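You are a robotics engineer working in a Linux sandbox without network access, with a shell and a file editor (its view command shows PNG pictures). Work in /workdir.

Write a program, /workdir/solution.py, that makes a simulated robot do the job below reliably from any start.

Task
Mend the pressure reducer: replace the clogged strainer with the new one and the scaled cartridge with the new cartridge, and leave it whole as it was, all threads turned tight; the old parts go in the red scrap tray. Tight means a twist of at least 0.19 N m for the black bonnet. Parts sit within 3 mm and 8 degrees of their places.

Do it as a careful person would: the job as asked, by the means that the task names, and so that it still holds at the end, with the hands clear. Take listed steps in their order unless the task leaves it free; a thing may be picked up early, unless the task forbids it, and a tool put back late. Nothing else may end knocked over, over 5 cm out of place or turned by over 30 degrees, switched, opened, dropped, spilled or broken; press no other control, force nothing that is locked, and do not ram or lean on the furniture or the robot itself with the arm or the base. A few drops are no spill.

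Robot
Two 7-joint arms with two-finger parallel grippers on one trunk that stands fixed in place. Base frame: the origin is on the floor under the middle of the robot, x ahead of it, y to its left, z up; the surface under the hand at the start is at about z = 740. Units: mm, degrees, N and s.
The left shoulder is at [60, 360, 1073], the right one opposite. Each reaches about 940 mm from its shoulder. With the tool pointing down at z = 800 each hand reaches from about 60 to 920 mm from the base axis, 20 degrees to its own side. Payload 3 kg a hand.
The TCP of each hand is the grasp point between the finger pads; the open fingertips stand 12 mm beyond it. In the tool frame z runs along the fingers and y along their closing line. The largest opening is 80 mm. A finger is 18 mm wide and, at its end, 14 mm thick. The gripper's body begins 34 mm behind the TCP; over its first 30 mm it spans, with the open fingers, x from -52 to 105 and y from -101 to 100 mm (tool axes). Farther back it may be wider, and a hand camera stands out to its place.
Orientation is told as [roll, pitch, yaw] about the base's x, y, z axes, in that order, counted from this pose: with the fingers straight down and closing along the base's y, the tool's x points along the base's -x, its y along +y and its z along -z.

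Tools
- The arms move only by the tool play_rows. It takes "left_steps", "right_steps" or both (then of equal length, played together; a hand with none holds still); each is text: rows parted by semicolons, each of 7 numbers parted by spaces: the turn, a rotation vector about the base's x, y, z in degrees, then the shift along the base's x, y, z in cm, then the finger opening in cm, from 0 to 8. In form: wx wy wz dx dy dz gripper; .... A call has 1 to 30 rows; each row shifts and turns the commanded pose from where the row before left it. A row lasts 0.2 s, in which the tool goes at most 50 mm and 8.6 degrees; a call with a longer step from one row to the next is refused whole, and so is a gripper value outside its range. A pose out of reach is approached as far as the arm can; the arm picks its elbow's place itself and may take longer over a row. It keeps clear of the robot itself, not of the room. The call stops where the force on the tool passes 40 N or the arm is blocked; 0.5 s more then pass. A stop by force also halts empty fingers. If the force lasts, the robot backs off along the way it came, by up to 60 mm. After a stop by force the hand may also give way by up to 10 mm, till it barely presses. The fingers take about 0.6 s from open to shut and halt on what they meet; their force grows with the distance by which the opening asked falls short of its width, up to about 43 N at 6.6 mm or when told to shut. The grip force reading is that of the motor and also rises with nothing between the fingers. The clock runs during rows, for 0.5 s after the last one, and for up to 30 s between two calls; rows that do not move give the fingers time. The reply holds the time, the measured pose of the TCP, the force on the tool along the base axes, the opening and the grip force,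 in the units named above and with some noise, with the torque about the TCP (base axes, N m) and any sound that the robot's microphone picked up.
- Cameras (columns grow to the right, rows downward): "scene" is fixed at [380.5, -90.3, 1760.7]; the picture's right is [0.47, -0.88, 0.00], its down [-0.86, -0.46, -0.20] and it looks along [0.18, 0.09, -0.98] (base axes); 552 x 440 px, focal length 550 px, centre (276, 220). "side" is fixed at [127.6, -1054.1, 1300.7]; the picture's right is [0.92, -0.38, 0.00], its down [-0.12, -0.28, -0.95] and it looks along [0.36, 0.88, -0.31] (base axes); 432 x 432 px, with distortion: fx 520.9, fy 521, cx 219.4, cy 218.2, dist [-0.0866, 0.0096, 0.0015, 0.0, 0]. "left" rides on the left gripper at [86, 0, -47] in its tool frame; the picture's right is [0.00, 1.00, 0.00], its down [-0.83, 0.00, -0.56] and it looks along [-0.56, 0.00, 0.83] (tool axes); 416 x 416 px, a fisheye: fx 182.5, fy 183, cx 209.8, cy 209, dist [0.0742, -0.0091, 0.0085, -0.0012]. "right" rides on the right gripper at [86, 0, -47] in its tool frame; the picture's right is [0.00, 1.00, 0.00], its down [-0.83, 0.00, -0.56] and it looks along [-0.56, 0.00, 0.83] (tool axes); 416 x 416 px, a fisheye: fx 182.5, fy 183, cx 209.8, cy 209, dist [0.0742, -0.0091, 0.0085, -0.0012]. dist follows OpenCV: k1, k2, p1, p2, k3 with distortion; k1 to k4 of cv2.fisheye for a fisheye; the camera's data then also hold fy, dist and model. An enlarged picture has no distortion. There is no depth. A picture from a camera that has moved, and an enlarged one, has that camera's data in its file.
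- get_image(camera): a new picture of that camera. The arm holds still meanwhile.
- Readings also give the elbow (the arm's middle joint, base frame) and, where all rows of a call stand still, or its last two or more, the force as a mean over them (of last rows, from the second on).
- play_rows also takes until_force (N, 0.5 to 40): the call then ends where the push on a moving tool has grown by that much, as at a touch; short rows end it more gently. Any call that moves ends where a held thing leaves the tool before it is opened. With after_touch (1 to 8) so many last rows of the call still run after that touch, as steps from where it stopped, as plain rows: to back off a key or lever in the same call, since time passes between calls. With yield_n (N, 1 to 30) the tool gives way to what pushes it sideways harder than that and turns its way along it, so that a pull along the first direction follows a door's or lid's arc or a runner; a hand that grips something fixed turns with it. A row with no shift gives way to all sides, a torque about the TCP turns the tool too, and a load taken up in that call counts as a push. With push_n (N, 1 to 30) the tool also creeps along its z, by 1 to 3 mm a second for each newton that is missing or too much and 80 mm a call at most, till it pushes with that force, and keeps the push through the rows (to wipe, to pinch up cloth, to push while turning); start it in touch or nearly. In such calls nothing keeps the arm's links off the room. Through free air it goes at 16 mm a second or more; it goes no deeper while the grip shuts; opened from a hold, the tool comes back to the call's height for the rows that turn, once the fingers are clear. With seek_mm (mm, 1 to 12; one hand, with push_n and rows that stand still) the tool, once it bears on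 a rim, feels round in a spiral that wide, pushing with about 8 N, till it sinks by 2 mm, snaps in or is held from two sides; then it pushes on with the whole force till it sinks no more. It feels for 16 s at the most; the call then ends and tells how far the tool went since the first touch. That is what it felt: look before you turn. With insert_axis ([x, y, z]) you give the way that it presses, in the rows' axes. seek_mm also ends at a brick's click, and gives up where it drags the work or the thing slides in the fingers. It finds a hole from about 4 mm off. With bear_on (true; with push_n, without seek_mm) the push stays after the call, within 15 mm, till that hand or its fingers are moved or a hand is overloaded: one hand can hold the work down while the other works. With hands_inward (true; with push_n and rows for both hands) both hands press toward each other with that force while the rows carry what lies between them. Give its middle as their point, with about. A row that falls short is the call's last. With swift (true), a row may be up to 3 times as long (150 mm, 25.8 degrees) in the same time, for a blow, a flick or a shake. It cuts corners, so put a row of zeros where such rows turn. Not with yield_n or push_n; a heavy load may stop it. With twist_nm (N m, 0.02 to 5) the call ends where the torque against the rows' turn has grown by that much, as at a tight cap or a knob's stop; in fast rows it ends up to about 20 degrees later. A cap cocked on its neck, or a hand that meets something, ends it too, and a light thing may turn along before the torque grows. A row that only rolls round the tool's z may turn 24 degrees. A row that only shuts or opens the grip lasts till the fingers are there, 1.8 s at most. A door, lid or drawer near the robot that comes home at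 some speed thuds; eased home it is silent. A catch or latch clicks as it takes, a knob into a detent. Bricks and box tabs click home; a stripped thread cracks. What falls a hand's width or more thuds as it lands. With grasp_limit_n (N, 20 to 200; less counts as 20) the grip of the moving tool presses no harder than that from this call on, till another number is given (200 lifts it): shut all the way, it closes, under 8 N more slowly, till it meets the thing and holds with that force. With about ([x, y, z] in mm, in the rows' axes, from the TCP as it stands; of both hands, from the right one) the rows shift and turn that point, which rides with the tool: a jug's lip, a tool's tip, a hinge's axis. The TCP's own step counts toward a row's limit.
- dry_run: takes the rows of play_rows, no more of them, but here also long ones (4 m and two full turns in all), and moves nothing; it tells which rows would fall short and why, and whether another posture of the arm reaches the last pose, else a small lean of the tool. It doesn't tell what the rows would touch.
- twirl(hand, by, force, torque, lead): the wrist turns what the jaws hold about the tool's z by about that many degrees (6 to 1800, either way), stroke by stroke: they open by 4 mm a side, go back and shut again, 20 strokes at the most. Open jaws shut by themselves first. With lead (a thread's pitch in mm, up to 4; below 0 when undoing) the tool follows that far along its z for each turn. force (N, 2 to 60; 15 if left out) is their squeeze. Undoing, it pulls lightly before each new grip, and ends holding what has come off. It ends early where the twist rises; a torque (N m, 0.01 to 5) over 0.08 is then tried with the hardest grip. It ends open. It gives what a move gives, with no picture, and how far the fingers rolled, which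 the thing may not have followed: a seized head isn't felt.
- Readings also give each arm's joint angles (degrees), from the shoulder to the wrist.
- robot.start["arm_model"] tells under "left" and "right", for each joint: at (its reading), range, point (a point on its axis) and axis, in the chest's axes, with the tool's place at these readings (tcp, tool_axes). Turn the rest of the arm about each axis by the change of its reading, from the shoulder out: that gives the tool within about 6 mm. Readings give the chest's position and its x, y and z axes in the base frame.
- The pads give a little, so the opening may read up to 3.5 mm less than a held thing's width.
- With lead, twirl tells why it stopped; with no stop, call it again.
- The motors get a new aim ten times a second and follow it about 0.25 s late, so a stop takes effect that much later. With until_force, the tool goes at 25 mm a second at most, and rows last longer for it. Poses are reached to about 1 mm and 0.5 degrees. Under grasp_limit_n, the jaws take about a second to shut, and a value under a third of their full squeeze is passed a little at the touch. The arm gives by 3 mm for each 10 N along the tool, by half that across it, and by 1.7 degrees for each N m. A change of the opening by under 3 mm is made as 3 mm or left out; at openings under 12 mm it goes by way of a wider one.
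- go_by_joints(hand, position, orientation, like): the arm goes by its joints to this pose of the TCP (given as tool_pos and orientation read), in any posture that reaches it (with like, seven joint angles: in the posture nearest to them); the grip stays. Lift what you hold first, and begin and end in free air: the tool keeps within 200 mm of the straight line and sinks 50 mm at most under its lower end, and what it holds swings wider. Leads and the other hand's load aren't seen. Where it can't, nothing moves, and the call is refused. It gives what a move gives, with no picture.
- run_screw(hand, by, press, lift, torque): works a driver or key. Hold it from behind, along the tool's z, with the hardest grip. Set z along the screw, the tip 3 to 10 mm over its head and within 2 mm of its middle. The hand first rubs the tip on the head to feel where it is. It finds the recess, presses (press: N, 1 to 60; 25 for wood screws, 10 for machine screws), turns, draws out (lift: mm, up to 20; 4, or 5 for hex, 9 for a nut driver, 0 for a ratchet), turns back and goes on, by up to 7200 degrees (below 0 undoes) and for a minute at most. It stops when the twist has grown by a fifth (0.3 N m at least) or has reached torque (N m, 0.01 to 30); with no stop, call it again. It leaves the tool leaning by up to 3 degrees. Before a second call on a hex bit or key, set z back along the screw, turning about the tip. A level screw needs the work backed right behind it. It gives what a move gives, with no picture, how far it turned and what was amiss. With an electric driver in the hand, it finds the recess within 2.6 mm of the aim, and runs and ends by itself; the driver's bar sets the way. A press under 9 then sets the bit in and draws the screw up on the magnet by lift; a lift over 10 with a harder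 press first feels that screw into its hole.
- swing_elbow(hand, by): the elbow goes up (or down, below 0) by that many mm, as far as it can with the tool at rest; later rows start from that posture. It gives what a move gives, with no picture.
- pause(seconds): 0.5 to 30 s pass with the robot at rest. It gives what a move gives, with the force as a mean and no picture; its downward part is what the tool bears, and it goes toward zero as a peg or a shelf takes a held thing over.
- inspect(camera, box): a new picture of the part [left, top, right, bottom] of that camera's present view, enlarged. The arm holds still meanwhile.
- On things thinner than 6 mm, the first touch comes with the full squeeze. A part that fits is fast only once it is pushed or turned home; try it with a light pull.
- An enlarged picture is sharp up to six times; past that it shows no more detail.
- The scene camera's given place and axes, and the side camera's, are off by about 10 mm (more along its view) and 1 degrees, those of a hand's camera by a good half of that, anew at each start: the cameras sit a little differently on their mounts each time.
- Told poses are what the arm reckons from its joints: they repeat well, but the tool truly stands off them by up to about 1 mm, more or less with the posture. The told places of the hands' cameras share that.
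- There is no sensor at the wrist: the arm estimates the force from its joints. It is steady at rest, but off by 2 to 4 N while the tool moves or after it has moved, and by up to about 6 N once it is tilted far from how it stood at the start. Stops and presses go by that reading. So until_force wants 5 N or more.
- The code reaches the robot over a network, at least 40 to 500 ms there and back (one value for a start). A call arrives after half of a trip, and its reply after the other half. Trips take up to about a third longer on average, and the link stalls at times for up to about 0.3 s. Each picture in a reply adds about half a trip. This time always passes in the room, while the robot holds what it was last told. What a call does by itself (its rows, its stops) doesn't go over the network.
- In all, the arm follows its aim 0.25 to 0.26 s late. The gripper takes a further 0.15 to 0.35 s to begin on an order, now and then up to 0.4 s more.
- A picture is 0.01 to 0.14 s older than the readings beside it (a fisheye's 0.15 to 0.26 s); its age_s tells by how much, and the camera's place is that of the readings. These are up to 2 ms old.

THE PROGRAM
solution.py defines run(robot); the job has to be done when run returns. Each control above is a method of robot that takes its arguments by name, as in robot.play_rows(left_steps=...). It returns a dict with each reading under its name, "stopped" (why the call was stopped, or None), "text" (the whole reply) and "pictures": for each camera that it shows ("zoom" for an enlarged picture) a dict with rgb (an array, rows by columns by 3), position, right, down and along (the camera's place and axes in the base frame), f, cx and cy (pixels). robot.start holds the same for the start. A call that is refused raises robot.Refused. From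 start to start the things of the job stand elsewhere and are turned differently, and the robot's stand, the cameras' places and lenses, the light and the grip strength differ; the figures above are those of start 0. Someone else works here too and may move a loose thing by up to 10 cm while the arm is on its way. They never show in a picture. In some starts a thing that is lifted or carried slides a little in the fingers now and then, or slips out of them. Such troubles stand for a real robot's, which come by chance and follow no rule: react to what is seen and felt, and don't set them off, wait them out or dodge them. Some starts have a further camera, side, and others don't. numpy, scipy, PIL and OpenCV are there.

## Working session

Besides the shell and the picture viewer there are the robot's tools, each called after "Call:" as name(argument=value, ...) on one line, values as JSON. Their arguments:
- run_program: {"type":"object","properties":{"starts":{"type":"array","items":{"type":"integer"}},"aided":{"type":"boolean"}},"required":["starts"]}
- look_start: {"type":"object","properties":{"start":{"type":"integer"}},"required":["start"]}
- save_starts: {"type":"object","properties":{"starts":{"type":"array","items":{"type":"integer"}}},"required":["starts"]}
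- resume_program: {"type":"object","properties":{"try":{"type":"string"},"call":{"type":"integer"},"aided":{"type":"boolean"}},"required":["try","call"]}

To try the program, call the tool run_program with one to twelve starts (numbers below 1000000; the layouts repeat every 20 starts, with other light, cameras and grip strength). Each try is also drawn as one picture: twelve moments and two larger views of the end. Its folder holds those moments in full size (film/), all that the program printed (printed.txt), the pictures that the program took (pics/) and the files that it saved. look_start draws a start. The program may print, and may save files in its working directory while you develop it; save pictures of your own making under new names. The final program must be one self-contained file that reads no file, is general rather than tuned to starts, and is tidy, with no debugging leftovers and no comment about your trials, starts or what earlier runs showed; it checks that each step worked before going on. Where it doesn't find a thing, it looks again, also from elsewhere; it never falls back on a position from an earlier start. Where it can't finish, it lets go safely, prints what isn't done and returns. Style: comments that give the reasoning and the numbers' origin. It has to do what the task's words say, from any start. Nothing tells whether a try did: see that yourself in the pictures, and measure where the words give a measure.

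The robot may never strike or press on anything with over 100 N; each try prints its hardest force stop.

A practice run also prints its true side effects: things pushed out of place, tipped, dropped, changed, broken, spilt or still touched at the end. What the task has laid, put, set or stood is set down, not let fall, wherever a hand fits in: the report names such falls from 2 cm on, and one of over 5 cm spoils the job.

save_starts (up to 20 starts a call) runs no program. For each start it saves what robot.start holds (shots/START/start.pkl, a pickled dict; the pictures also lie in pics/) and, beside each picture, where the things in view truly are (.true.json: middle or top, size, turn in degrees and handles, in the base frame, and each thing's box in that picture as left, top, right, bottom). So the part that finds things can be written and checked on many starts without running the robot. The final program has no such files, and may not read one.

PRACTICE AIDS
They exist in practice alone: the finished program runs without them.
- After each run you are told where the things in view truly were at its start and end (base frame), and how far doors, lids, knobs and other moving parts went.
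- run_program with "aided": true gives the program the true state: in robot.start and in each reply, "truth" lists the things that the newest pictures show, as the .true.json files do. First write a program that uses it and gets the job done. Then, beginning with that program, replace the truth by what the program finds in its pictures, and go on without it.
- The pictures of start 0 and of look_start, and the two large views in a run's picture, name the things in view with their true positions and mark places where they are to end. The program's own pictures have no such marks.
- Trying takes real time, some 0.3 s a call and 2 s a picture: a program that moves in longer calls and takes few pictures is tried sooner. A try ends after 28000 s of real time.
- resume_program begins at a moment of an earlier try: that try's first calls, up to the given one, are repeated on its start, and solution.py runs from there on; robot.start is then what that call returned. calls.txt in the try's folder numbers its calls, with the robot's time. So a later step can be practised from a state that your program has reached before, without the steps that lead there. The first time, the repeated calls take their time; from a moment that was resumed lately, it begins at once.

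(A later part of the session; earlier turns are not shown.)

```bash
cd /workdir && sed -n 470,920p dev/src/p2.py
```

```text
            if name == self.fallen:
                # In its fall it may have knocked the top part off the valve.
                self.fallen = None
                stack = [other for other in self.things if other in PARTS and other not in self.loose()]
                if stack and name not in stack:
                    self.recheck(max(stack, key=lambda other: self.things[other].skin(61)[:, 2].max()))

    def find_tray(self):
        bench = self.bench
        for view in self.views(bench.tray.centre if bench.tray else bench.centre):
            if tray := fit_tray(view, bench.ground, self.others('tray')):
                bench.tray = tray
                return
        raise GiveUp('the scrap tray is nowhere to be seen')

    def find_bonnet(self):
        """From 340 mm up, above all that stands on the bench, over the middle and then to the sides."""
        arm, part = self.arm, PARTS['bonnet']
        ground = lattice(np.arange(300, 850, 4), np.arange(-500, 500, 4), [NOMINAL_BENCH + part.seat])
        for x, y in ((620, -30), (560, 130), (560, -200), (700, -100)):
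            arm.go([x, y * arm.mirror, NOMINAL_BENCH + 340], [0, 0, 0], step=35)
            wide = self.wide()
            for guess in suggestions(wide, part, ground, [UP], 3) if arm.mat is not None else []:
                view = self.zoom(guess)
                body, score = fit(view, guess, [], frame(unit(guess.centre - view.eye)) @ np.diag([14, 14, 40]), 1)
                if score > SURE:
                    return view, body
        raise GiveUp('the pressure reducer is nowhere to be seen')

    def find_valve(self):
        """Gives the point of the bench under the valve. Seeing the bonnet from many sides tells that,
        and how the camera truly sits."""
        arm, (view, bonnet) = self.arm, self.find_bonnet()
        sightings = [(view, bonnet.centre)]
        # Turns tell the camera's place across the tool, leans along it. The last number is the distance.
        for roll, yaw, away in ((0, 0, 190), (0, -50, 130), (30, 0, 130), (-30, 0, 130), (0, 0, 85),
                                (0, 60, 110), (0, 120, 110), (0, 180, 110)):
            angles = arm.mirror * np.array([roll, 0, yaw])
            with contextlib.suppress(OutOfReach):
                arm.go(bonnet.centre - away * attitude(angles)[:, 2], angles)
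            view = self.zoom(bonnet)
            seen, score = fit(view, bonnet, [], np.diag([12, 12, 12]), 1)
            if score > SURE:
                sightings.append((view, seen.centre))
                arm.mount, centre = calibrate(sightings)
                bonnet = Body.about(BONNET, centre, UP)
        if len(sightings) < 7:
            raise GiveUp('the camera could not be calibrated')
        arm.go([*arm.aim[:2], NOMINAL_BENCH + 300], [0, 0, 0])
        return bonnet.foot - UP * PARTS['bonnet'].seat

    def choose(self, poses, room, shape):
        """The best pose that is clear and in reach, or None. A short turn of the wrist counts a little."""
        now = self.arm.aim_angles[2]
        poses = [Pose(pos, angles, cost + 0.02 * abs(angles[2] - now) + 0.01 * abs(angles[2])) for pos, angles, cost in poses]
        for _, pose in itertools.islice(ranked(poses, room, shape), 60):
            if self.arm.reaches(pose.pos, pose.angles, max(pose.pos[2] + 60, self.free_height())):
                return pose
        return None

    def feel_bench(self):
        """The camera tells heights to 2 mm, and the fingertips have no more than that to spare. So they
        touch the mat. Gives its level."""
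        arm, bench = self.arm, self.bench
        arm.opening = 20
        poses = [Pose(spot + 22 * UP, np.array([0, 0, yaw]), cost) for spot, cost in bench.spots([arm]) for yaw in (0, 90)]
        if pose := self.choose(poses, self.room(), hand_shape(arm.opening) + 8 * UP):
            self.travel(pose.pos, pose.angles)
            touched = arm.go(pose.pos - 16 * UP, step=1, until_force=6)
            arm.go(arm.pos - 3 * UP, step=1)   # the stop lets the hand ease off; this presses with 9 N at most
            level = arm.pos[2] - 12
            arm.go(pose.pos)
            if touched and abs(level - bench.level) < 4.5:
                return level
        return bench.level   # something was under the fingers, so the camera's word has to do

    def survey(self):
        """Maps the bench. Nothing is taken apart unless all that the job needs is at hand."""
        left, right, centres, views = self.left, self.right, {}, []
        for self.arm, other in ((left, right), (right, left)):
            other.go(other.rest, [0, 0, 0], step=35)
            centres[self.arm] = centre = self.find_valve()
        for vantage in reversed(VANTAGES[:4]):
            right.go(centre + vantage, step=30)
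            views.append(self.wide())
        self.bench = bench = Bench(centre, views)
        self.things = {name: self.seated(name) for name in PARTS if name not in NEW}
        self.things['valve'] = Body(VALVE, centre + UP * VALVE_FOOT)
        self.things['pipes'] = Body.about(PIPES, centre + UP * PIPES_HEIGHT, direction(90, bench.pipe_heading))
        self.find_tray()
        bench.clutter &= within(bench.ground, *bench.tray, TRAY_HALF) < -14
        for name in NEW:
            self.lost[name] = Body(PARTS[name].solid, centre)
            if not self.find(name, bench.top):
                raise GiveUp(f'the {name} is nowhere to be seen')
            bench.explain(self.things[name])
        self.take_arm_for(centre)
        # All heights, and both cameras, are corrected by what the fingers feel.
        level = self.feel_bench()
        for arm, seen in centres.items():
            arm.mount[:3] += UP * (level - seen[2]) @ arm.last_wide.told
        rise = UP * (level - bench.level)
        bench.centre, bench.ground = centre + rise, bench.ground + rise
        bench.tray = Tray(bench.tray.centre + rise, bench.tray.heading)
        self.things = {name: body.carried(np.eye(3), rise) for name, body in self.things.items()}


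# -------------------------------------------------------------------------------------------- job

# The steps in the leaflet's order.
TAKE_OFF = [('take off', name) for name in ('bonnet', 'spring plate', 'spring', 'slip ring')]
SCRAP = [('scrap', name) for name in OLD]
REBUILD = [('fit', name) for name in (*NEW, 'slip ring', 'spring', 'spring plate', 'bonnet')] + [('tighten', 'bonnet')]


class Job(Scene):
    def __init__(self, robot):
        super().__init__(robot)
        self.emptied, self.tight = False, False
        self.fit_grip = False   # whether the right hand took the held part upright, by its hold

    # Planning

    def room_for(self, body, without=None):
        """The room without the body itself, and without the valve if it stands in that."""
        stacked = body.upright and self.in_valve(body)
        return self.bench.room([other for other in self.things.values() if other is not body and other is not without
                                and not (stacked and self.in_valve(other))])

    def placings(self, point):
        """Poses that stand the held part on that point, as nearly upright as the bench lets the gripper
        lean. A lean under 2 degrees is mere noise."""
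        lean, floor = lean_of(self.in_hand.axis), self.bench.level - point[2]
        for pitch in np.linspace(lean if abs(lean) > 2 else 0, 0, 40):
            rot = attitude([0, pitch, 0])
            body = self.in_hand.carried(rot, 0)
            rise = max(body.solid.rest(body.axis) - body.centre[2], floor + 0.2 - (hand_shape(0)[len(GRIPPER):] @ rot[2]).min())
            if rise + (GRIPPER @ rot[2]).min() > floor + 2:
                break
        offset = [-body.foot[0], -body.foot[1], rise]
        return [Pose(point + turn([0, 0, yaw]) @ offset, np.array([0, pitch, yaw]), 0) for yaw in self.arm.mirror * YAWS]

    def setting_shape(self):
        """The hand as it lets go, with its part; all 1 mm up, since the part is meant to touch."""
        return self.shape(opening_for(self.held)) - UP

    def elbow_room(self, extra):
        """How well the hand gets at all the loose parts and into the tray, with extra bodies standing about."""
        wanted = {**self.loose(), **extra}
        wanted.update({name: Body(PARTS[name].solid, end) for name, end in zip(OLD, self.bench.tray_ends()) if name not in wanted})
        bodies = {*self.things.values(), *wanted.values()}
        merits = [next(ranked(grasps(name, body), self.bench.room(bodies - {body}), hand_shape(opening_for(name))), [-100])[0]
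                  for name, body in wanted.items()]
        return np.minimum(merits, 11).sum()

    def parking_place(self):
        """A point of the mat, and a pose for it, that leave the hand room at this part and the others."""
        bench, shape = self.bench, self.setting_shape()
        room, ample = self.room(), self.elbow_room({}) + 10.9
        at_centre = self.placings(bench.centre)
        places = []
        for spot, cost in bench.spots([self.arm, self.right]):
            poses = [Pose(pos + spot - bench.centre, angles, cost) for pos, angles, _ in at_centre]
            if room.clearance(Body(self.in_hand.solid, spot + UP).skin(61)) > 8:
                places += [(merit, spot, pose) for merit, pose in itertools.islice(ranked(poses, room, shape), 1)]
        places.sort(key=lambda place: -place[0])
        rated = []
        for _, spot, pose in places[:100]:
            left = self.elbow_room({self.held: self.in_hand.carried(attitude(pose.angles), pose.pos)})
            rated.append((left, spot))
            if left >= ample:
                if chosen := self.choose(self.placings(spot), room, shape):
                    return spot, chosen
        for _, spot in sorted(rated, key=lambda place: -place[0])[:10]:
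            if chosen := self.choose(self.placings(spot), room, shape):
                return spot, chosen
        raise GiveUp(f'there is no room for the {self.held} on the mat')

    # Handling

    def hover(self, body, pos):
        """Over a grasp, with the fingertips 13 mm above the part and the camera far enough to see it whole."""
        return pos + UP * max(45, body.skin(61)[:, 2].max() + 25 - pos[2])

    def grasp(self, name, without=None):
        body = self.things[name]
        return self.choose(grasps(name, body, self.arm.mirror), self.room_for(body, without), hand_shape(opening_for(name)))

    def pick(self, name):
        """Takes the part or, if the hand has no room there, a loose one that is in the way."""
        body = self.things[name]
        self.take_arm_for(body.centre)
        arm = self.arm
        if not (pose := self.grasp(name)):
            for other, neighbour in self.loose().items():
                if other != name and self.grasp(name, without=neighbour) and self.grasp(other):
                    return self.pick(other)
            raise GiveUp(f'there is no room for the hand at the {name}')
        arm.opening = opening_for(name)
        self.travel(self.hover(body, pose.pos), pose.angles)
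        self.glance()
        if not self.measure(name, tilt=3 if body.upright else 6):
            self.lose(name)
            raise Trouble('it is not where it was')
        body = self.things[name]
        alike = [other for other in grasps(name, body, arm.mirror) if np.linalg.norm(other.angles - pose.angles) < 4]
        if not (pose := next(ranked(alike, self.room_for(body), hand_shape(arm.opening)), [0, None])[1]):
            raise Trouble('it needs another grasp')
        arm.go([*pose.pos[:2], arm.aim[2]], pose.angles)
        if arm.go(pose.pos, step=4, until_force=8):
            if arm.pos[2] > pose.pos[2] + 2.5:
                self.lose(name)
                raise Trouble('the fingers met something')
            arm.go(arm.pos + 1.2 * UP, pose.angles)
        x, y, z = ((body.skin(1) - pose.pos) @ attitude(pose.angles)).T
        self.width = 2 * abs(y[(abs(x) < 9) & (abs(z - PAD) < 9)]).max()
        arm.grip(self.width - 8)
        self.held, self.fit_grip = name, body.upright and arm is self.right
        self.in_hand = self.things.pop(name).carried(arm.rot.T, -arm.pos @ arm.rot)
        if name in REVERSIBLE and self.in_hand.axis[2] > 0:
            self.in_hand = Body.about(body.solid, self.in_hand.centre, -self.in_hand.axis)
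        if not self.gripping():
            raise Trouble('the fingers missed it')

    def bring_over(self, pose):
        """Carries the held part over that pose, to 12 mm above all that is under it there."""
        skin = self.in_hand.carried(attitude(pose.angles), pose.pos).skin(23)
        self.travel(pose.pos + UP * (max(0, self.room().rise(skin)[1]) + 12), pose.angles)

    def lower(self, point):
        """Lowers the held part onto that point until it touches. Gives how far short it ended."""
        arm = self.arm
        self.measure_held()
        pos, angles, _ = min(self.placings(point), key=lambda pose: abs(pose.angles[2] - arm.aim_angles[2]))
        pos = pos + arm.aim - arm.pos
        arm.go([*pos[:2], arm.aim[2] - 5], angles, step=4)
        # At 7.5 mm a second the stop comes within 2 mm, or 6 N, of the touch.
        arm.go(pos - 1.5 * UP, step=1.5, until_force=6)
        return self.height_over(point)

    def height_over(self, point):
        body = self.measure_held()
        return body.centre[2] - body.solid.rest(body.axis) - point[2]

    def release(self):
        """Takes the load off, lets go, rises, and looks how the part stands."""
        arm, name, body = self.arm, self.held, self.carried()
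        arm.go([*arm.aim[:2], max(arm.aim[2], arm.pos[2]) + 0.4])
        arm.grip(opening_for(name))
        self.held, self.things[name] = None, Body(body.solid, body.foot) if body.tilt < 25 else body
        arm.rise(self.hover(body, arm.aim)[2])
        if not self.measure(name, (7, 7, 7), 6):
            self.lose(name)

    def park(self):
        spot, pose = self.parking_place()
        self.bring_over(pose)
        self.glance()
        if self.lower(spot) > 6:
            self.bench.clutter |= np.linalg.norm(self.bench.ground - spot, axis=-1) < 15
            raise Trouble('it met something on the way down')
        self.release()

    def scrap(self):
        bench = self.bench
        # If the other part lies in the way, this one is laid on top of it.
        for over, end in itertools.product((0, 20, 40), bench.tray_ends()):
            if pose := self.choose(self.placings(end + UP * over), self.room(), self.setting_shape()):
                break
        else:
            raise GiveUp(f'there is no room for the {self.held} in the tray')
        self.bring_over(pose._replace(pos=pose.pos + UP * TRAY_HEIGHT))
        before = bench.tray_ends()
        self.find_tray()
        if max(min(math.dist(end, old) for old in before) for end in bench.tray_ends()) > 5:
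            raise Trouble('the tray has been moved')
        self.glance()
        self.bring_over(pose)
        if self.lower(end) > over + 15:
            raise Trouble('it met something on the way down')
        self.release()

    def fit(self):
        """Sets the held part in its seat; the bonnet on its thread."""
        name, arm = self.held, self.arm
        part, target = PARTS[name], self.seated(name, THREAD_LENGTH * (name == 'bonnet'))
        if pose := self.choose(self.placings(target.foot), self.room_for(target), hand_shape(opening_for(name))):
            self.bring_over(pose)
            # What guides it is seen from the same posture as the part, so the arm's own error drops out.
            self.measure(part.onto, (3, 3, 3), 1)
            guide = self.things[part.onto]
            seat = np.array([*(guide.foot + guide.axis * guide.solid.height)[:2], target.foot[2]])
            short = self.lower(seat)
            if short > part.doubt:
                arm.play([[0] * 6] * 5, push_n=5, seek_mm=2.5, insert_axis=[0, 0, -1])
                short = self.height_over(seat)
            if short <= part.doubt:
                self.release()
                return
        print(f'{name}: it does not go home as it is held')
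        self.park()

    def on_thread(self, body):
        return self.in_valve(body) and body.tilt < 5 and body.foot[2] < self.seated('bonnet', THREAD_LENGTH + 2.5).foot[2]

    def regrip(self, yaw, opening, **options):
        arm = self.arm
        arm.grip(self.width + 12)
        arm.go(angles=[0, 0, arm.aim_angles[2]])
        arm.go(angles=[0, 0, yaw], swing=22)
        arm.grip(opening, **options)

    def stroke(self, yaw, **options):
        """Turns the bonnet, following its thread."""
        arm = self.arm
        return arm.go(arm.aim + UP * THREAD_PITCH * (yaw - arm.aim_angles[2]) / 360, [0, 0, yaw], **options)

    def unscrew(self):
        """Turns the bonnet out as far as its height asks for; a light pull then tells that it is free."""
        arm = self.arm
        loose = self.seated('bonnet', THREAD_LENGTH).foot[2]
        for _ in range(3):
            goal = arm.aim[2] + max(loose - self.measure_held().foot[2], 0) + 0.4
            while arm.aim[2] < goal:
                self.regrip(YAWS[0], self.width - 8)
                self.stroke(YAWS[-1], swing=15)
            pos, angles = arm.aim, arm.aim_angles
            if not arm.go(pos + 10 * UP, step=2, until_force=10):
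                return
            arm.go(pos, angles)
        raise GiveUp('the bonnet does not come off')

    def take_off(self):
        if self.held == 'bonnet' and self.on_thread(self.carried()):
            self.unscrew()
        self.park()

    def tighten(self):
        """Turns the bonnet home. Under a squeeze of 28 N the pads slip at 0.6 N m and so spare the thread."""
        arm = self.arm
        for _ in range(14):
            self.regrip(140, 0, grasp_limit_n=28)
            if self.stroke(-40, swing=12, twist_nm=0.3):
                # The twist is reckoned from the joints, so it is compared with that of the open hand.
                self.regrip(96, self.width + 12)
                arm.go(angles=[0, 0, 90], swing=3)
                idle = arm.torque[2]
                arm.grip(0)
                twists = []
                for yaw in range(84, 47, -6):
                    arm.go(angles=[0, 0, yaw], swing=3)
                    twists.append(arm.torque[2] - idle)
                if np.median(twists) > 0.25 and self.measure_held().foot[2] < self.seated('bonnet', 1.5).foot[2]:
                    self.tight = True
                    self.release()
                    return
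        raise GiveUp('the bonnet does not turn tight')

    # The whole

    def is_done(self, verb, name):
        """Whether the part was last seen as that step leaves it."""
        body = self.things.get(name)
        if body is None:
            return False
        if verb == 'take off':
            return body.upright and not self.in_valve(body)
        if verb == 'scrap':
            return self.in_tray(body)
        if name == 'bonnet':
            return self.on_thread(body) and (self.tight or verb == 'fit')
        off = body.foot - self.seated(name).foot
        return abs(off[2]) < PARTS[name].doubt and np.linalg.norm(off[:2]) < 4 and body.tilt < 7

    def undone(self):
        steps = SCRAP + REBUILD if self.emptied else TAKE_OFF + SCRAP
        return [step for step in steps if not self.is_done(*step)] + ([] if self.emptied else REBUILD)

    def recover(self):
        """After a trouble: opens fingers that hold nothing or can't lift it, and rises."""
        arm = self.arm
        arm.read(self.robot.pause(seconds=2))
        if self.held and (not self.gripping() or self.held == 'bonnet' and self.on_thread(self.carried())):
            self.lost[self.held], self.fallen, self.held = self.carried(), self.held, None
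        if not self.held:
            arm.grip(min(80, max(arm.opening, arm.gap + 20)))
        arm.rise(arm.aim[2] + 30, step=8)

    def work_through(self, steps):
        """Works on the first step that isn't done, or has come undone, till all are; with 20 goes to spare."""
        doing = {'take off': self.take_off, 'scrap': self.scrap, 'fit': self.fit, 'tighten': self.tighten}
        troubled = False
        for _ in range(len(steps) + 21):
            try:
                if troubled:
                    troubled = False
                    self.recover()
                self.find_lost()
                verb, name = next((step for step in steps if not self.is_done(*step)), (None, None))
                if verb is None:
                    return
                if not self.held:
                    self.pick(name)
                # A part that lay, or was only in the way, is first stood on the mat.
                doing[verb]() if self.held == name and self.fit_grip else self.park()
                self.doubted.clear()
            except Trouble as trouble:
                print(f'Trouble: {trouble}')
                troubled = True
        raise GiveUp('it keeps going wrong')

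    def mend(self):
        self.survey()
        self.work_through(TAKE_OFF + SCRAP)
        self.emptied = True
        self.work_through(REBUILD)
        for name in OLD:
            self.recheck(name)
        self.work_through(SCRAP)

    def withdraw(self):
        """Sets down what the hand still holds, on the mat or else right where it is, and lifts the hand clear."""
        arm = self.arm
        with contextlib.suppress(Trouble, GiveUp):
            if self.held and self.gripping() and not (self.held == 'bonnet' and self.on_thread(self.carried())):
                self.park()
        with contextlib.suppress(Trouble):
            if self.held:
                if self.gripping():
                    arm.go([*arm.aim[:2], self.bench.level + 12], step=2, until_force=6)
                arm.grip(opening_for(self.held))
        with contextlib.suppress(Trouble):
            arm.rise(NOMINAL_BENCH + 300)


def run(robot):
    job = Job(robot)
    try:
        job.mend()
        print('Done.')
    except (GiveUp, Trouble, robot.Refused) as reason:
        print(f'Stopped: {reason}. Not done:', ', '.join(f'{verb} the {name}' for verb, name in job.undone()))
    job.withdraw()
```

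```bash
cd /workdir && cat dev/src/dbg.py dev/summ.py dev/sh2.py dev/ed.py; ls runs; cat runs/022_start17/log.txt | head -150
```

```text
# ---- development only
import pickle, builtins, time, traceback
np.set_printoptions(suppress=True)
_log = open('log.txt', 'w')
_data = []
_truth = {}
_state = {}
TN = {'bonnet': 'black bonnet', 'spring': 'red valve spring', 'spring plate': 'brass spring plate', 'slip ring': 'yellow slip ring',
      'old cartridge': 'scaled cartridge', 'old strainer': 'clogged strainer', 'new strainer': 'new strainer', 'new cartridge': 'new cartridge'}
def log(*a):
    builtins.print('%6.1f' % _state.get('t', 0), *[np.round(x, 1) if isinstance(x, np.ndarray) else round(x, 2) if isinstance(x, float) else x for x in a], file=_log, flush=True)
def print(*a):
    log('PRINT', *a); builtins.print(*a)
class Spy:
    def __init__(s, robot):
        s._r = robot; s.start = robot.start; s.Refused = robot.Refused; s.note(robot.start)
    def note(s, r):
        _state['t'] = r.get('time', _state.get('t', 0))
        for t in r.get('truth', []) or []: _truth[t['name']] = t
    def __getattr__(s, k):
        f = getattr(s._r, k)
        def call(**kw):
            r = f(**kw); s.note(r)
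            if k in ('play_rows', 'pause'):
                extra = [e for e in r['text'].split('chest axes')[1].split('\n')[1:] if 'stops so far' not in e]
                sd = _state['job'].arm.side
                if extra: log('     >>', r[sd + '_tool_pos'], r[sd + '_orientation'], r[sd + '_finger_gap'], r[sd + '_wrist_force'], [e[:110] for e in extra])
            if k == 'dry_run' and 'every row' not in r['text']: log('     dry', r['text'][:200])
            return r
        return call
def _wrap(cls, name, after=None, before=None):
    f = getattr(cls, name)
    def g(self, *a, **k):
        if before: before(self, *a, **k)
        t0 = time.process_time()
        r = f(self, *a, **k)
        _state['cpu'] = time.process_time() - t0
        if after: after(self, r, *a, **k)
        return r
    setattr(cls, name, g)
def _keep(job, view, pic):
    p = dict(pic); p['rgb'] = cv2.imencode('.png', p['rgb'])[1]
    a = job.arm
    _data.append(dict(tag=_state.get('tag', ''), t=_state.get('t'), pic=p, pos=a.pos.copy(), rot=a.rot.copy(), gap=float(a.gap), truth=dict(_truth), mount=a.mount.copy(), mat=a.mat, side=a.side,
                      things={n: (b.foot, b.axis) for n, b in job.things.items()}, held=job.held, carried=(job.carried().foot, job.carried().axis) if job.held else None, fits=[]))
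    view.index = len(_data) - 1
_wrap(Scene, 'view', _keep)
_fit = fit
def fit(view, guess, others, span, tilt=0.01):
    b, sc = _fit(view, guess, others, span, tilt)
    if not hasattr(view, 'index'): return b, sc
    n = [k for k, p in PARTS.items() if p.solid is guess.solid] or ['valve']
    t = _truth.get(TN.get(n[0]))
    if _state.get('quiet'): return b, sc
    return _note(view, guess, b, sc, 'fit')
_identify = identify
def identify(view, guess, others):
    _state['quiet'] = True
    try: b, sc = _identify(view, guess, others)
    finally: _state['quiet'] = False
    return _note(view, guess, b, sc, 'idn')
def _note(view, guess, b, sc, what):
    n = [k for k, p in PARTS.items() if p.solid is guess.solid] or ['valve']
    t = _truth.get(TN.get(n[0]))
    log('    %s #%d' % (what, view.index), n[0], 'sc', float(sc), 'foot', b.foot, 'tilt', round(b.tilt, 1), *(('hd', round(math.degrees(math.atan2(b.axis[1], b.axis[0])))) if b.tilt > 12 else ()), 'shift', b.centre - guess.centre,
        *(('err', b.centre - t['centre'], t['tilt']) if t else ()))
    _data[view.index]['fits'].append((n[0], guess.foot, guess.axis, b.foot, b.axis, sc))
    return b, sc
for _n in ('pick', 'find', 'park', 'scrap', 'fit', 'feel_bench', 'tighten', 'unscrew', 'release', 'recover', 'lower', 'find_tray', 'confirm', 'recheck'):
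    def _b(job, *a, _n=_n):
        _state['tag'] = '%s %s' % ('find' if _n == 'confirm' else _n, a[0] if a and isinstance(a[0], str) else job.held); log(_state['tag'].upper() if _n in ('pick', 'find', 'recover') else '  confirm' if _n == 'confirm' else '  ' + _state['tag'], job.arm.side[0], job.arm.pos, job.arm.angles, float(job.arm.gap))
    _wrap(Job, _n, before=_b)
_wrap(Job, 'parking_place', lambda job, r: log('  spot', r[0] - job.bench.centre, r[1].angles, 'cpu', _state['cpu']))
_wrap(Job, 'find', lambda job, r, n, reg: log('  found', r, 'cpu', _state['cpu']))
_wrap(Job, 'find_tray', lambda job, r: log('  tray', job.bench.tray.centre, float(job.bench.tray.heading % 180), *((_truth['scrap']['top'], (_truth['scrap']['yaw'] + 90) % 180) if 'scrap' in _truth else ())))
_wrap(Job, 'survey', lambda job, r: log('SURVEY', job.bench.centre, 'mount', np.round(job.right.mount, 2).tolist(), np.round(job.left.mount, 2).tolist(), 'pipes', job.bench.pipe_heading))
_wrap(Job, 'lower', lambda job, r, *a: log('  short by', float(r)))
_wrap(Job, 'choose', lambda job, r, poses, room, shape: log('    chose', *((r.pos, r.angles, 'cost', float(r.cost), 'clear', room.clearance(r.pos + shape @ attitude(r.angles).T)) if r else ('NONE',))))
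_wrap(Arm, 'go', lambda arm, r, *a, **k: log('      twist', float(arm.torque[2])) if k.get('swing') == 3 else None)
_run = run
_Job = Job
def Job(robot):
    _state['job'] = _Job(robot); return _state['job']
def run(robot):
    try:
        _run(Spy(robot))
    except Exception:
        log(traceback.format_exc()); builtins.print(traceback.format_exc()[-600:])
    finally:
        j = _state['job']
        pickle.dump(_data, open('data.pkl', 'wb'))
        if j.bench: pickle.dump(dict(centre=j.bench.centre, bare=j.bench.mat & ~j.bench.clutter, heights=j.bench.room(j.things.values()).grown[..., 0]), open('bench.pkl', 'wb'))
        for n, t in TN.items():
            if t in _truth: log('END', n, _truth[t]['centre'], _truth[t]['tilt'])
import sys,glob,re,os
import numpy as np
for r in sorted(glob.glob('/workdir/runs/%s_*'%sys.argv[1]),key=lambda r:int(r.split('start')[1])):
    L=open(r+'/log.txt').read().split('\n')
    out=[]
    for l in L:
        if 'PRINT' in l or 'SLIP!' in l: out.append(l.split()[0]+' '+l.split(None,2)[2][:90])
        elif 'found False' in l or 'Traceback' in l or 'Error' in l: out.append(l.strip()[:100])
        elif 'heard' in l: out.append(l.split()[0]+' '+re.search("heard[^']*",l).group(0))
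    print(os.path.basename(r),'|'.join(out))
from b1 import *
import sys
ims=[];lab=[];C={}
for a in sys.argv[1:]:
    r,k=a.split('#'); 
    if r not in C: C[r]=load(r)
    d=C[r][int(k)]; v=getview(d); im=draw(v,None)
    for n,gf,ga,f,ax,sc in d['fits'][-1:]: draw(v,Body(SOL[n],f,ax),others(d,n),im=im)
    ims.append(im); lab.append(a[4:]+' '+d['tag'][:22]+' %s'%[round(float(f[-1]),2) for f in d['fits'][-1:]])
sheet(ims,'/tmp/a.png',min(5,len(ims)),0.75,lab)
class F:
    def __init__(s,n): s.n='/workdir/dev/src/'+n; s.p=open(s.n).read()
    def rep(s,a,b):
        assert s.p.count(a)==1,(s.p.count(a),a)
        s.p=s.p.replace(a,b); open(s.n,'w').write(s.p)
    def span(s,a,b,new):
        i=s.p.index(a); j=s.p.index(b,i)
        s.p=s.p[:i]+new+s.p[j:]; open(s.n,'w').write(s.p)
002_start2
003_start2
004_start2
005_start2
006_start2
007_start2
008_start2
009_start2
010_start2
010_start23
011_start2
012_start12
012_start3
013_start0
013_start1
013_start10
013_start11
013_start13
013_start3
013_start4
013_start5
013_start6
013_start7
013_start8
013_start9
014_start2
015_start14
015_start2
016_start0
016_start10
016_start15
016_start16
016_start17
016_start3
016_start4
016_start5
016_start6
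016_start7
016_start8
016_start9
017_start2
018_start0
018_start2
019_start1
019_start11
019_start13
019_start4
019_start6
019_start8
020_start11
020_start15
020_start17
020_start4
020_start6
020_start8
021_start0
021_start10
021_start16
021_start17
021_start3
021_start5
021_start7
021_start9
022_start17
   4.8     fit #1 bonnet sc 0.07 foot [ 365.7 -198.8  792.6] tilt 0.1 shift [-10.3 -14.7 -13.4] err [-169.3 -163.7  -13.4] 0
   4.8     fit #2 bonnet sc 0.0 foot [ 680.  -427.6  787.6] tilt 0.1 shift [ 15.9 -19.5 -18.4] err [ 144.9 -392.5  -18.4] 0
   4.8     fit #3 bonnet sc 0.66 foot [524.5 -36.3 811.1] tilt 0.5 shift [-3.1  3.5  5.1] err [-10.1  -1.5   5.1] 0
   8.7     fit #4 bonnet sc 0.62 foot [525.4 -36.8 810.3] tilt 0.5 shift [ 0.8 -0.8 -0.8] err [-9.3 -2.2  4.3] 0
  11.4     fit #5 bonnet sc 0.59 foot [532.5 -43.1 810.4] tilt 0.3 shift [ 7.  -6.5 -0.4] err [-2.3 -8.3  4.4] 0
  14.3     fit #6 bonnet sc 0.66 foot [536.  -37.2 800.6] tilt 0.5 shift [-0.4 -4.6  1. ] err [ 1.  -2.6 -5.4] 0
  17.3     fit #7 bonnet sc 0.63 foot [536.6 -34.6 808.2] tilt 0.5 shift [ 0.5 -1.8  0.4] err [ 1.6 -0.1  2.2] 0
  19.4     fit #8 bonnet sc 0.63 foot [535.6 -34.4 806.1] tilt 0.2 shift [-0.1 -0.3 -0.4] err [0.5 0.5 0.1] 0
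  22.3     fit #9 bonnet sc 0.58 foot [535.1 -33.4 806.1] tilt 0.0 shift [-0.4  0.8 -0.3] err [0.1 1.6 0.1] 0
  25.3     fit #10 bonnet sc 0.65 foot [535.3 -33.4 806.6] tilt 0.2 shift [-0.3  0.4  0.2] err [0.4 1.5 0.6] 0
  28.2     fit #11 bonnet sc 0.63 foot [535.3 -33.4 806.3] tilt 0.3 shift [-0.2  0.1 -0.1] err [0.5 1.4 0.3] 0
  42.4     fit #13 bonnet sc 0.69 foot [526.1 -30.3 809.6] tilt 0.1 shift [-2.  -2.2  3.6] err [-9.   4.8  3.6] 0
  45.0     fit #14 bonnet sc 0.61 foot [525.6 -30.1 809.6] tilt 0.2 shift [-0.5  0.3  0. ] err [-9.5  5.1  3.6] 0
  47.7     fit #15 bonnet sc 0.6 foot [532.6 -25.  809.1] tilt 0.2 shift [ 6.7  5.3 -0.6] err [-2.4 10.2  3.1] 0
  50.6     fit #16 bonnet sc 0.63 foot [535.  -31.5 801.4] tilt 0.4 shift [-0.6  2.5  1.1] err [-0.3  3.7 -4.6] 0
  53.5     fit #17 bonnet sc 0.65 foot [534.9 -34.4 804.5] tilt 0.5 shift [-0.3 -0.2 -0.6] err [-0.5  0.9 -1.5] 0
  55.6     fit #18 bonnet sc 0.6 foot [534.4 -34.4 804.7] tilt 0.4 shift [-0.6  0.2 -0.3] err [-0.9  0.8 -1.3] 0
  58.6     fit #19 bonnet sc 0.64 foot [534.6 -34.5 804.9] tilt 0.3 shift [-0.3 -0.1 -0. ] err [-0.7  0.4 -1.1] 0
  61.5     fit #20 bonnet sc 0.59 foot [534.8 -34.4 805.1] tilt 0.3 shift [ 0.2 -0.   0.2] err [-0.2  0.4 -0.9] 0
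  64.4     fit #21 bonnet sc 0.63 foot [534.6 -34.4 804.7] tilt 0.3 shift [ 0.1 -0.  -0.2] err [-0.3  0.4 -1.3] 0
  79.7   find_tray None r [ 620.5  -35.  1038.7] [0.  0.  0.1] 79.9
  79.7   tray [475.4 160.8 738.9] 172.71 [475.0, 161.0, 744.0] 173.0
  79.7 FIND NEW STRAINER r [ 620.5  -35.  1038.7] [0.  0.  0.1] 79.9
  79.7     idn #28 new strainer sc 0.75 foot [471.9   4.1 738. ] tilt 0.3 shift [ 1.3 -1.3 -1. ] err [-0.1  0.2 -1.5] 0
  79.7   confirm r [ 620.5  -35.  1038.7] [0.  0.  0.1] 79.9
  90.3     idn #29 new strainer sc 0.73 foot [472.    4.2 738.6] tilt 0.2 shift [0.1 0.1 0.7] err [-0.   0.2 -0.9] 0
  90.3   found True cpu 7.07
  90.3 FIND NEW CARTRIDGE r [471.7   4.5 885.2] [ 0.  -0.1  0.2] 79.9
  90.3     idn #31 new cartridge sc 0.05 foot [554.2 -14.5 751.1] tilt 34.4 hd 149 shift [17.2 -3.5  1. ] err [-178.2  138.     6.4] 0
  90.3     idn #32 new cartridge sc 0.21 foot [558.2 -39.4 755.9] tilt 67.6 hd 172 shift [  0.5 -13.2  -4.7] err [-186.8  108.3   -1.9] 0
  90.3     idn #33 new cartridge sc 0.21 foot [ 807.3 -379.   779.1] tilt 117.7 hd -35 shift [6.  0.5 5. ] err [ 110.6 -250.1   -3.6] 0
  90.3     idn #34 new cartridge sc 0.14 foot [ 713.9 -387.8  773.8] tilt 109.8 hd -33 shift [ 2.5 -0.3  3.5] err [  19.2 -258.9   -5.2] 0
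  90.3     idn #35 new cartridge sc 0.14 foot [491.2  48.5 754.6] tilt 63.3 hd -10 shift [10.5  2.4  1.4] err [-200.9  187.9   -1.2] 0
 111.6     idn #37 new cartridge sc 0.71 foot [ 718.3 -143.8  738.5] tilt 0.1 shift [-0.4 -1.2 -0.4] err [ 0.3  0.2 -1. ] 0
 111.6   confirm r [575.1 -35.  929.1] [-0.1  0.1 -0.2] 79.9
 119.8     idn #38 new cartridge sc 0.71 foot [ 718.1 -143.5  738.2] tilt 0.2 shift [-0.2  0.4 -0.3] err [ 0.1  0.6 -1.3] 0
 119.8   found True cpu 19.02
 119.8   feel_bench None r [ 718.8 -144.1  867.5] [-0.1  0.1  0.3] 79.9
 119.8     chose [ 630.6 -178.6  760.9] [0 0 0] cost 2.96 clear 20
 132.0      >> [630.3, -178.0, 752.4] [0.0, -0.1, 0.3] 19.7 [-1.3, -0.7, 1.2] ['stopped in row 12 (right hand): the force on the tool changed by as much as was asked; the commanded pose now ']
 134.6 SURVEY [534.6 -34.6 740.3] mount [-4.25, 5.84, 7.35, 0.02, -0.15, 0.15] [4.67, 4.34, 8.54, -0.37, -0.06, -0.5] pipes 89
 134.6 PICK BONNET r [ 630.8 -178.9  760.6] [ 0.  -0.1  0.3] 19.7
 134.6     chose [534.6 -34.6 879.3] [0 0 5] cost 0.14 clear 20
 139.0     fit #40 bonnet sc 0.61 foot [534.7 -34.7 806.2] tilt 0.3 shift [-0.1  0.  -0.1] err [-0.5  0.5  0.2] 0
 146.5   unscrew bonnet r [534.1 -34.9 879.1] [0.  0.  4.7] 35.5
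 146.5     fit #41 bonnet sc 0.62 foot [535.1 -34.4 806. ] tilt 0.3 shift [ 0.4  0.4 -0.2] err [-0.1  0.8  0. ] 0
 214.2   park bonnet r [534.2 -34.9 897. ] [  0.2  -0.1 184.8] 35.0
 214.2     chose [631.6 -98.1 813.4] [  0.   0. 185.] cost 1.85 clear 20
 214.2   spot [ 96. -64.   0.] [  0.   0. 185.] cpu 0.32
 226.3   lower bonnet r [631.8 -98.1 825.2] [  0.1   0.1 184.8] 35.0
 226.3     fit #43 bonnet sc 0.52 foot [630.9 -98.1 752.7] tilt 0.4 shift [0.2 0.5 0.5] err [-0.8 -0.4 -0.3] 0
 230.6     fit #44 bonnet sc 0.52 foot [631.  -98.9 740. ] tilt 0.4 shift [-0.2 -0.  -0.2] err [-0.7 -0.1  0. ] 0
 230.6   short by -0.28
 230.6   release bonnet r [632.1 -98.8 812.8] [  0.1   0.2 184.9] 35.0
 234.9     fit #45 bonnet sc 0.56 foot [630.9 -98.4 739.8] tilt 0.4 shift [ 0.1  0.2 -0.3] err [-0.9  0.4 -0.2] 0
 234.9 PICK SPRING PLATE r [631.3 -98.9 866.6] [  0.1   0.1 184.8] 61.2
 234.9     chose [534.6 -34.6 890.1] [  0   0 185] cost 1.85 clear 20
 238.6     fit #47 spring plate sc 0.73 foot [534.6 -35.  864.7] tilt 0.2 shift [-0.1 -0.5 -0.6] err [-0.4 -0.1 -0.3] 0
 245.0   park spring plate r [534.9 -35.2 889.4] [  0.1   0.1 184.8] 13.2
 245.0     chose [ 630.3 -194.7  765.1] [ 0.  0. 50.] cost 3.2 clear 20
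 245.0   spot [  96. -160.    0.] [ 0.  0. 50.] cpu 0.41
 257.1   lower spring plate r [ 629.5 -194.7  777.4] [-0.1  0.  50. ] 13.2
 257.1     fit #49 spring plate sc 0.68 foot [ 629.4 -194.5  752.7] tilt 0.7 shift [-0.6  0.1  0. ] err [-0.8  0.6 -0.3] 0
 261.1     fit #50 spring plate sc 0.71 foot [ 630.5 -195.2  740.1] tilt 0.6 shift [-0.4 -0.2  0.5] err [-0.6  0.9  0.1] 0
 261.1   short by -0.29
 261.1   release spring plate r [ 631.1 -195.2  764.3] [-0.1  0.  50. ] 13.2
 265.4     fit #51 spring plate sc 0.7 foot [ 630.7 -195.   739.7] tilt 0.2 shift [ 0.1  0.2 -0.4] err [-0.4  1.  -0.3] 0
 265.4 PICK SPRING r [ 631.2 -195.4  809.2] [ 0.  0. 50.] 37.2
 265.4     chose [534.6 -34.6 871.3] [ 0  0 50] cost 0.5 clear 20
 269.8     fit #53 spring sc 0.76 foot [535.3 -32.6 829.1] tilt 0.6 shift [ 0.8  2.  -3.2] err [ 0.5  2.5 -3.8] 0
 276.3   park spring r [536.1 -32.8 868.5] [ 0.  0. 50.] 23.8
 276.3     chose [711.5 -66.5 779.7] [ 0.  0. 65.] cost 0.95 clear 20
 276.3   spot [176. -32.   0.] [ 0.  0. 65.] cpu 0.37
 287.3   lower spring r [711.6 -66.  791.7] [ 0.   0.1 65.2] 23.8
 287.3     fit #55 spring sc 0.62 foot [711.1 -62.5 749.3] tilt 1.0 shift [ 0.3  3.7 -3. ] err [ 0.2  5.8 -6.6] 0
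 291.0     fit #56 spring sc 0.61 foot [710.3 -70.1 743.2] tilt 1.5 shift [-0.7 -3.2  4.6] err [-0.5  3.3 -2.7] 0
 291.0   short by 2.95
 291.0   release spring r [711.6 -70.3 781.1] [ 0.   0.1 65.2] 23.8
 295.3     fit #57 spring sc 0.77 foot [710.2 -70.1 736.5] tilt 0.6 shift [-0.   0.2 -6.8] err [-0.7  3.1 -4.4] 0
 295.3 PICK SLIP RING r [711.4 -70.8 826.8] [ 0.   0.1 65.2] 35.8
 295.3     chose [534.6 -34.6 843.1] [ 0  0 65] cost 0.65 clear 20
 299.5     fit #59 slip ring sc 0.76 foot [534.1 -34.3 828.9] tilt 0.4 shift [-0.6  0.3 -0.4] err [-1.   0.7 -0.1] 0
 306.1   park slip ring r [534.6 -34.3 842.8] [ 0.   0.1 64.7] 36.5
 306.1     chose [679.   -2.2 753.9] [  0.   0. 110.] cost 2.0 clear 20
 306.1   spot [144.  32.   0.] [  0.   0. 110.] cpu 0.39
 316.7   lower slip ring r [679.4  -2.1 765.7] [  0.1  -0.1 110. ] 36.2
 316.7     fit #61 slip ring sc 0.74 foot [678.7  -2.5 751.9] tilt 0.2 shift [-0.3 -0.   0.1] err [-1.3  0.5 -0.1] 0
 320.9     fit #62 slip ring sc 0.77 foot [678.9  -2.  740. ] tilt 0.3 shift [ 0.5  0.4 -0.1] err [-1.1 -0.  -0. ] 0
 320.9   short by -0.02
 320.9   release slip ring r [679.2  -2.  753.9] [  0.   -0.1 110. ] 36.2
 325.2     fit #63 slip ring sc 0.78 foot [678.7  -1.9 739.7] tilt 0.2 shift [-0.3  0.2 -0.3] err [-1.4  0.1 -0.3] 0
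 325.2 PICK OLD CARTRIDGE r [678.9  -1.9 799.3] [  0.1  -0.1 110. ] 50.4
 325.2     chose [534.6 -34.6 846.3] [  0   0 110] cost 1.1 clear 20
 329.3     fit #65 old cartridge sc 0.59 foot [534.  -34.2 788.5] tilt 0.3 shift [-0.8  0.4 -0.8] err [-1.1  0.8  0. ] 0
 335.8   scrap old cartridge r [533.8 -34.3 845.7] [  0.1  -0.1 110. ] 14.4
 335.8     chose [451.3 163.8 801.5] [  0.   0. 110.] cost 1.1 clear 12
 344.9   find_tray old cartridge r [451.  164.2 841.3] [  0.1  -0.1 110.1] 14.4
 344.9   tray [475.  159.5 740.3] 173.01 [475.0, 161.0, 744.0] 173.0
 347.1   lower old cartridge r [450.9 164.2 813.3] [ -0.3   0.2 110. ] 14.4
 347.1     fit #68 old cartridge sc 0.63 foot [451.1 163.6 754. ] tilt 0.6 shift [-0.4 -0.5 -2.2] err [-1.2 -0.3 -0.5] 0
 350.8      >> [452.2, 163.8, 803.5] [0.2, -0.1, 110.0] 14.4 [-0.6, -1.5, 1.2] ['stopped in row 6 (right hand): the force on the tool changed by as much as was asked; the commanded pose now l']
 350.8     fit #69 old cartridge sc 0.62 foot [451.4 163.2 743.8] tilt 0.2 shift [-0.4 -0.1 -0.3] err [-0.6  0.3 -0.7] 0
 350.8   short by -0.47
 350.8   release old cartridge r [452.2 163.8 803.5] [  0.2  -0.1 110. ] 14.4
 355.1     fit #70 old cartridge sc 0.66 foot [451.7 163.3 743.7] tilt 0.2 shift [ 0.3  0.  -0.1] err [-0.4  0.2  0.2] 0
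 355.1 PICK OLD STRAINER r [451.8 164.  849.2] [  0.2  -0.1 110. ] 50.4
 355.1     chose [534.6 -34.6 828.3] [  0   0 110] cost 1.1 clear 20
 359.3     fit #72 old strainer sc 0.65 foot [533.6 -34.6 783.9] tilt 0.3 shift [-1.1 -0.1 -0.4] err [-0.5  0.4  0.4] 0
 366.3   scrap old strainer r [533.7 -34.2 828.1] [ -0.3   0.2 110. ] 37.0
 366.3     chose NONE
 366.3     chose [499.2 156.3 788.5] [ 0.  0. 35.] cost 1.85 clear 4
 374.9   find_tray old strainer r [499.  155.7 828.7] [-0.1  0.2 35.1] 37.0
 374.9   tray [474.  160.  740.3] 172.91 [475.0, 161.0, 744.0] 173.0
 378.3   lower old strainer r [498.9 156.4 800.4] [-0.1  0.2 35.2] 37.0
 378.3     fit #75 old strainer sc 0.59 foot [498.6 155.8 755.7] tilt 0.9 shift [ 0.  -0.5 -0.4] err [-0.6  0.1 -0.8] 1
 382.2      >> [499.6, 157.0, 788.4] [0.0, 0.1, 35.1] 37.0 [-0.8, -1.1, 1.9] ['stopped in row 7 (right hand): the force on the tool changed by as much as was asked; the commanded pose now l']
 382.2     fit #76 old strainer sc 0.58 foot [499.3 156.9 744.2] tilt 0.9 shift [-0.   0.4  0.4] err [ 0.1  1.1 -0.3] 1
 382.2   short by -0.15
 382.2   release old strainer r [499.6 157.  788.4] [ 0.   0.1 35.1] 37.0
 386.6     fit #77 old strainer sc 0.67 foot [499.1 156.5 743.7] tilt 0.3 shift [-0.2 -0.4 -0.5] err [0.  0.5 0.2] 0
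 386.6 PICK NEW STRAINER r [499.9 156.8 834. ] [-0.1  0.2 35.1] 49.9
 386.6     chose [472.    4.3 784. ] [  0   0 -10] cost 1.01 clear 20
 393.0     fit #79 new strainer sc 0.7 foot [471.9   4.6 739.9] tilt 0.2 shift [-0.1  0.4 -0.1] err [-0.1  0.6  0.4] 0
 400.0   fit new strainer r [471.8   4.7 783.8] [ 0.2  0.1 -9.9] 37.0
 400.0     chose [534.5 -34.3 828.2] [  0.   0. -10.] cost 0.1 clear 20
 404.8     fit #80 valve sc 0.48 foot [534.2 -34.8 762. ] tilt 0.5 shift [-0.2 -0.1 -0.3]
 404.8   lower new strainer r [534.5 -34.  869.7] [ 0.2  0.1 -9.9] 37.0
 404.8     fit #81 new strainer sc 0.66 foot [534.5 -33.6 826. ] tilt 0.2 shift [-0.1  0.5  0.3] err [-0.5  0.4 -0.5] 0
 413.2      >> [534.2, -34.4, 827.5] [0.2, 0.1, -9.9] 37.0 [-0.2, -0.9, 0.8] ['stopped in row 27 (right hand): the force on the tool changed by as much as was asked; the commanded pose now ']
 413.2     fit #82 new strainer sc 0.67 foot [534.8 -34.  783.7] tilt 0.2 shift [ 0.5  0.1 -0.2] err [-0.3  0.1 -0.8] 0
 413.2   short by -0.62
 413.2   release new strainer r [534.2 -34.4 827.5] [ 0.2  0.1 -9.9] 37.0
 417.4     fit #83 new strainer sc 0.72 foot [534.3 -34.3 783.8] tilt 0.2 shift [-0.4 -0.3  0.1] err [-0.6  0.8  0.3] 0
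 417.4 PICK NEW CARTRIDGE r [534.  -34.4 872.7] [ 0.2  0.1 -9.9] 49.9
 417.4     chose [ 718.1 -143.3  796.6] [0 0 5] cost 0.37 clear 20
 422.7     fit #85 new cartridge sc 0.74 foot [ 718.2 -143.3  739.6] tilt 0.2 shift [0.1 0.2 0.1] err [0.2 0.8 0.1] 0
 429.3   fit new cartridge r [ 718.3 -142.8  796.3] [-0.1 -0.3  5. ] 14.4
 429.3     chose [535.1 -34.2 846. ] [0. 0. 5.] cost 0.05 clear 20
 438.4     fit #86 new strainer sc 0.73 foot [534.4 -34.3 784. ] tilt 0.1 shift [ 0.1 -0.   0.1] err [-0.6  0.8  0.5] 0
 438.4   lower new cartridge r [535.  -34.1 890.5] [-0.1 -0.3  5. ] 14.4
 438.4     fit #87 new cartridge sc 0.72 foot [534.4 -34.3 833.9] tilt 1.0 shift [-0.3  0.6  0. ] err [-0.4  0.1 -0.6] 1
 447.2     fit #88 new cartridge sc 0.7 foot [535.2 -33.5 789.1] tilt 0.7 shift [ 0.3 -0.1  0.1] err [ 0.3  0.8 -0.4] 1
 447.2   short by -0.19
 447.2   release new cartridge r [535.6 -33.4 845.6] [0.1 0.1 5. ] 14.4
 451.6     fit #89 new cartridge sc 0.75 foot [535.5 -33.4 788.7] tilt 0.2 shift [ 0.3  0.2 -0.4] err [0.5 0.7 0.2] 0
 451.6 PICK SLIP RING r [535.4 -34.  891.2] [0.  0.2 5. ] 50.4
 451.6     chose [678.6  -1.9 753.5] [  0   0 110] cost 3.23 clear 20
 459.6     fit #91 slip ring sc 0.77 foot [678.7  -2.1 739.7] tilt 0.2 shift [ 0.  -0.3 -0.1] err [-1.3 -0.1 -0.3] 0
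 466.0   fit slip ring r [678.8  -2.2 753. ] [  0.    0.  109.8] 36.5
 466.0     chose [534.8 -34.7 842.3] [  0.   0. 110.] cost 1.1 clear 20
```

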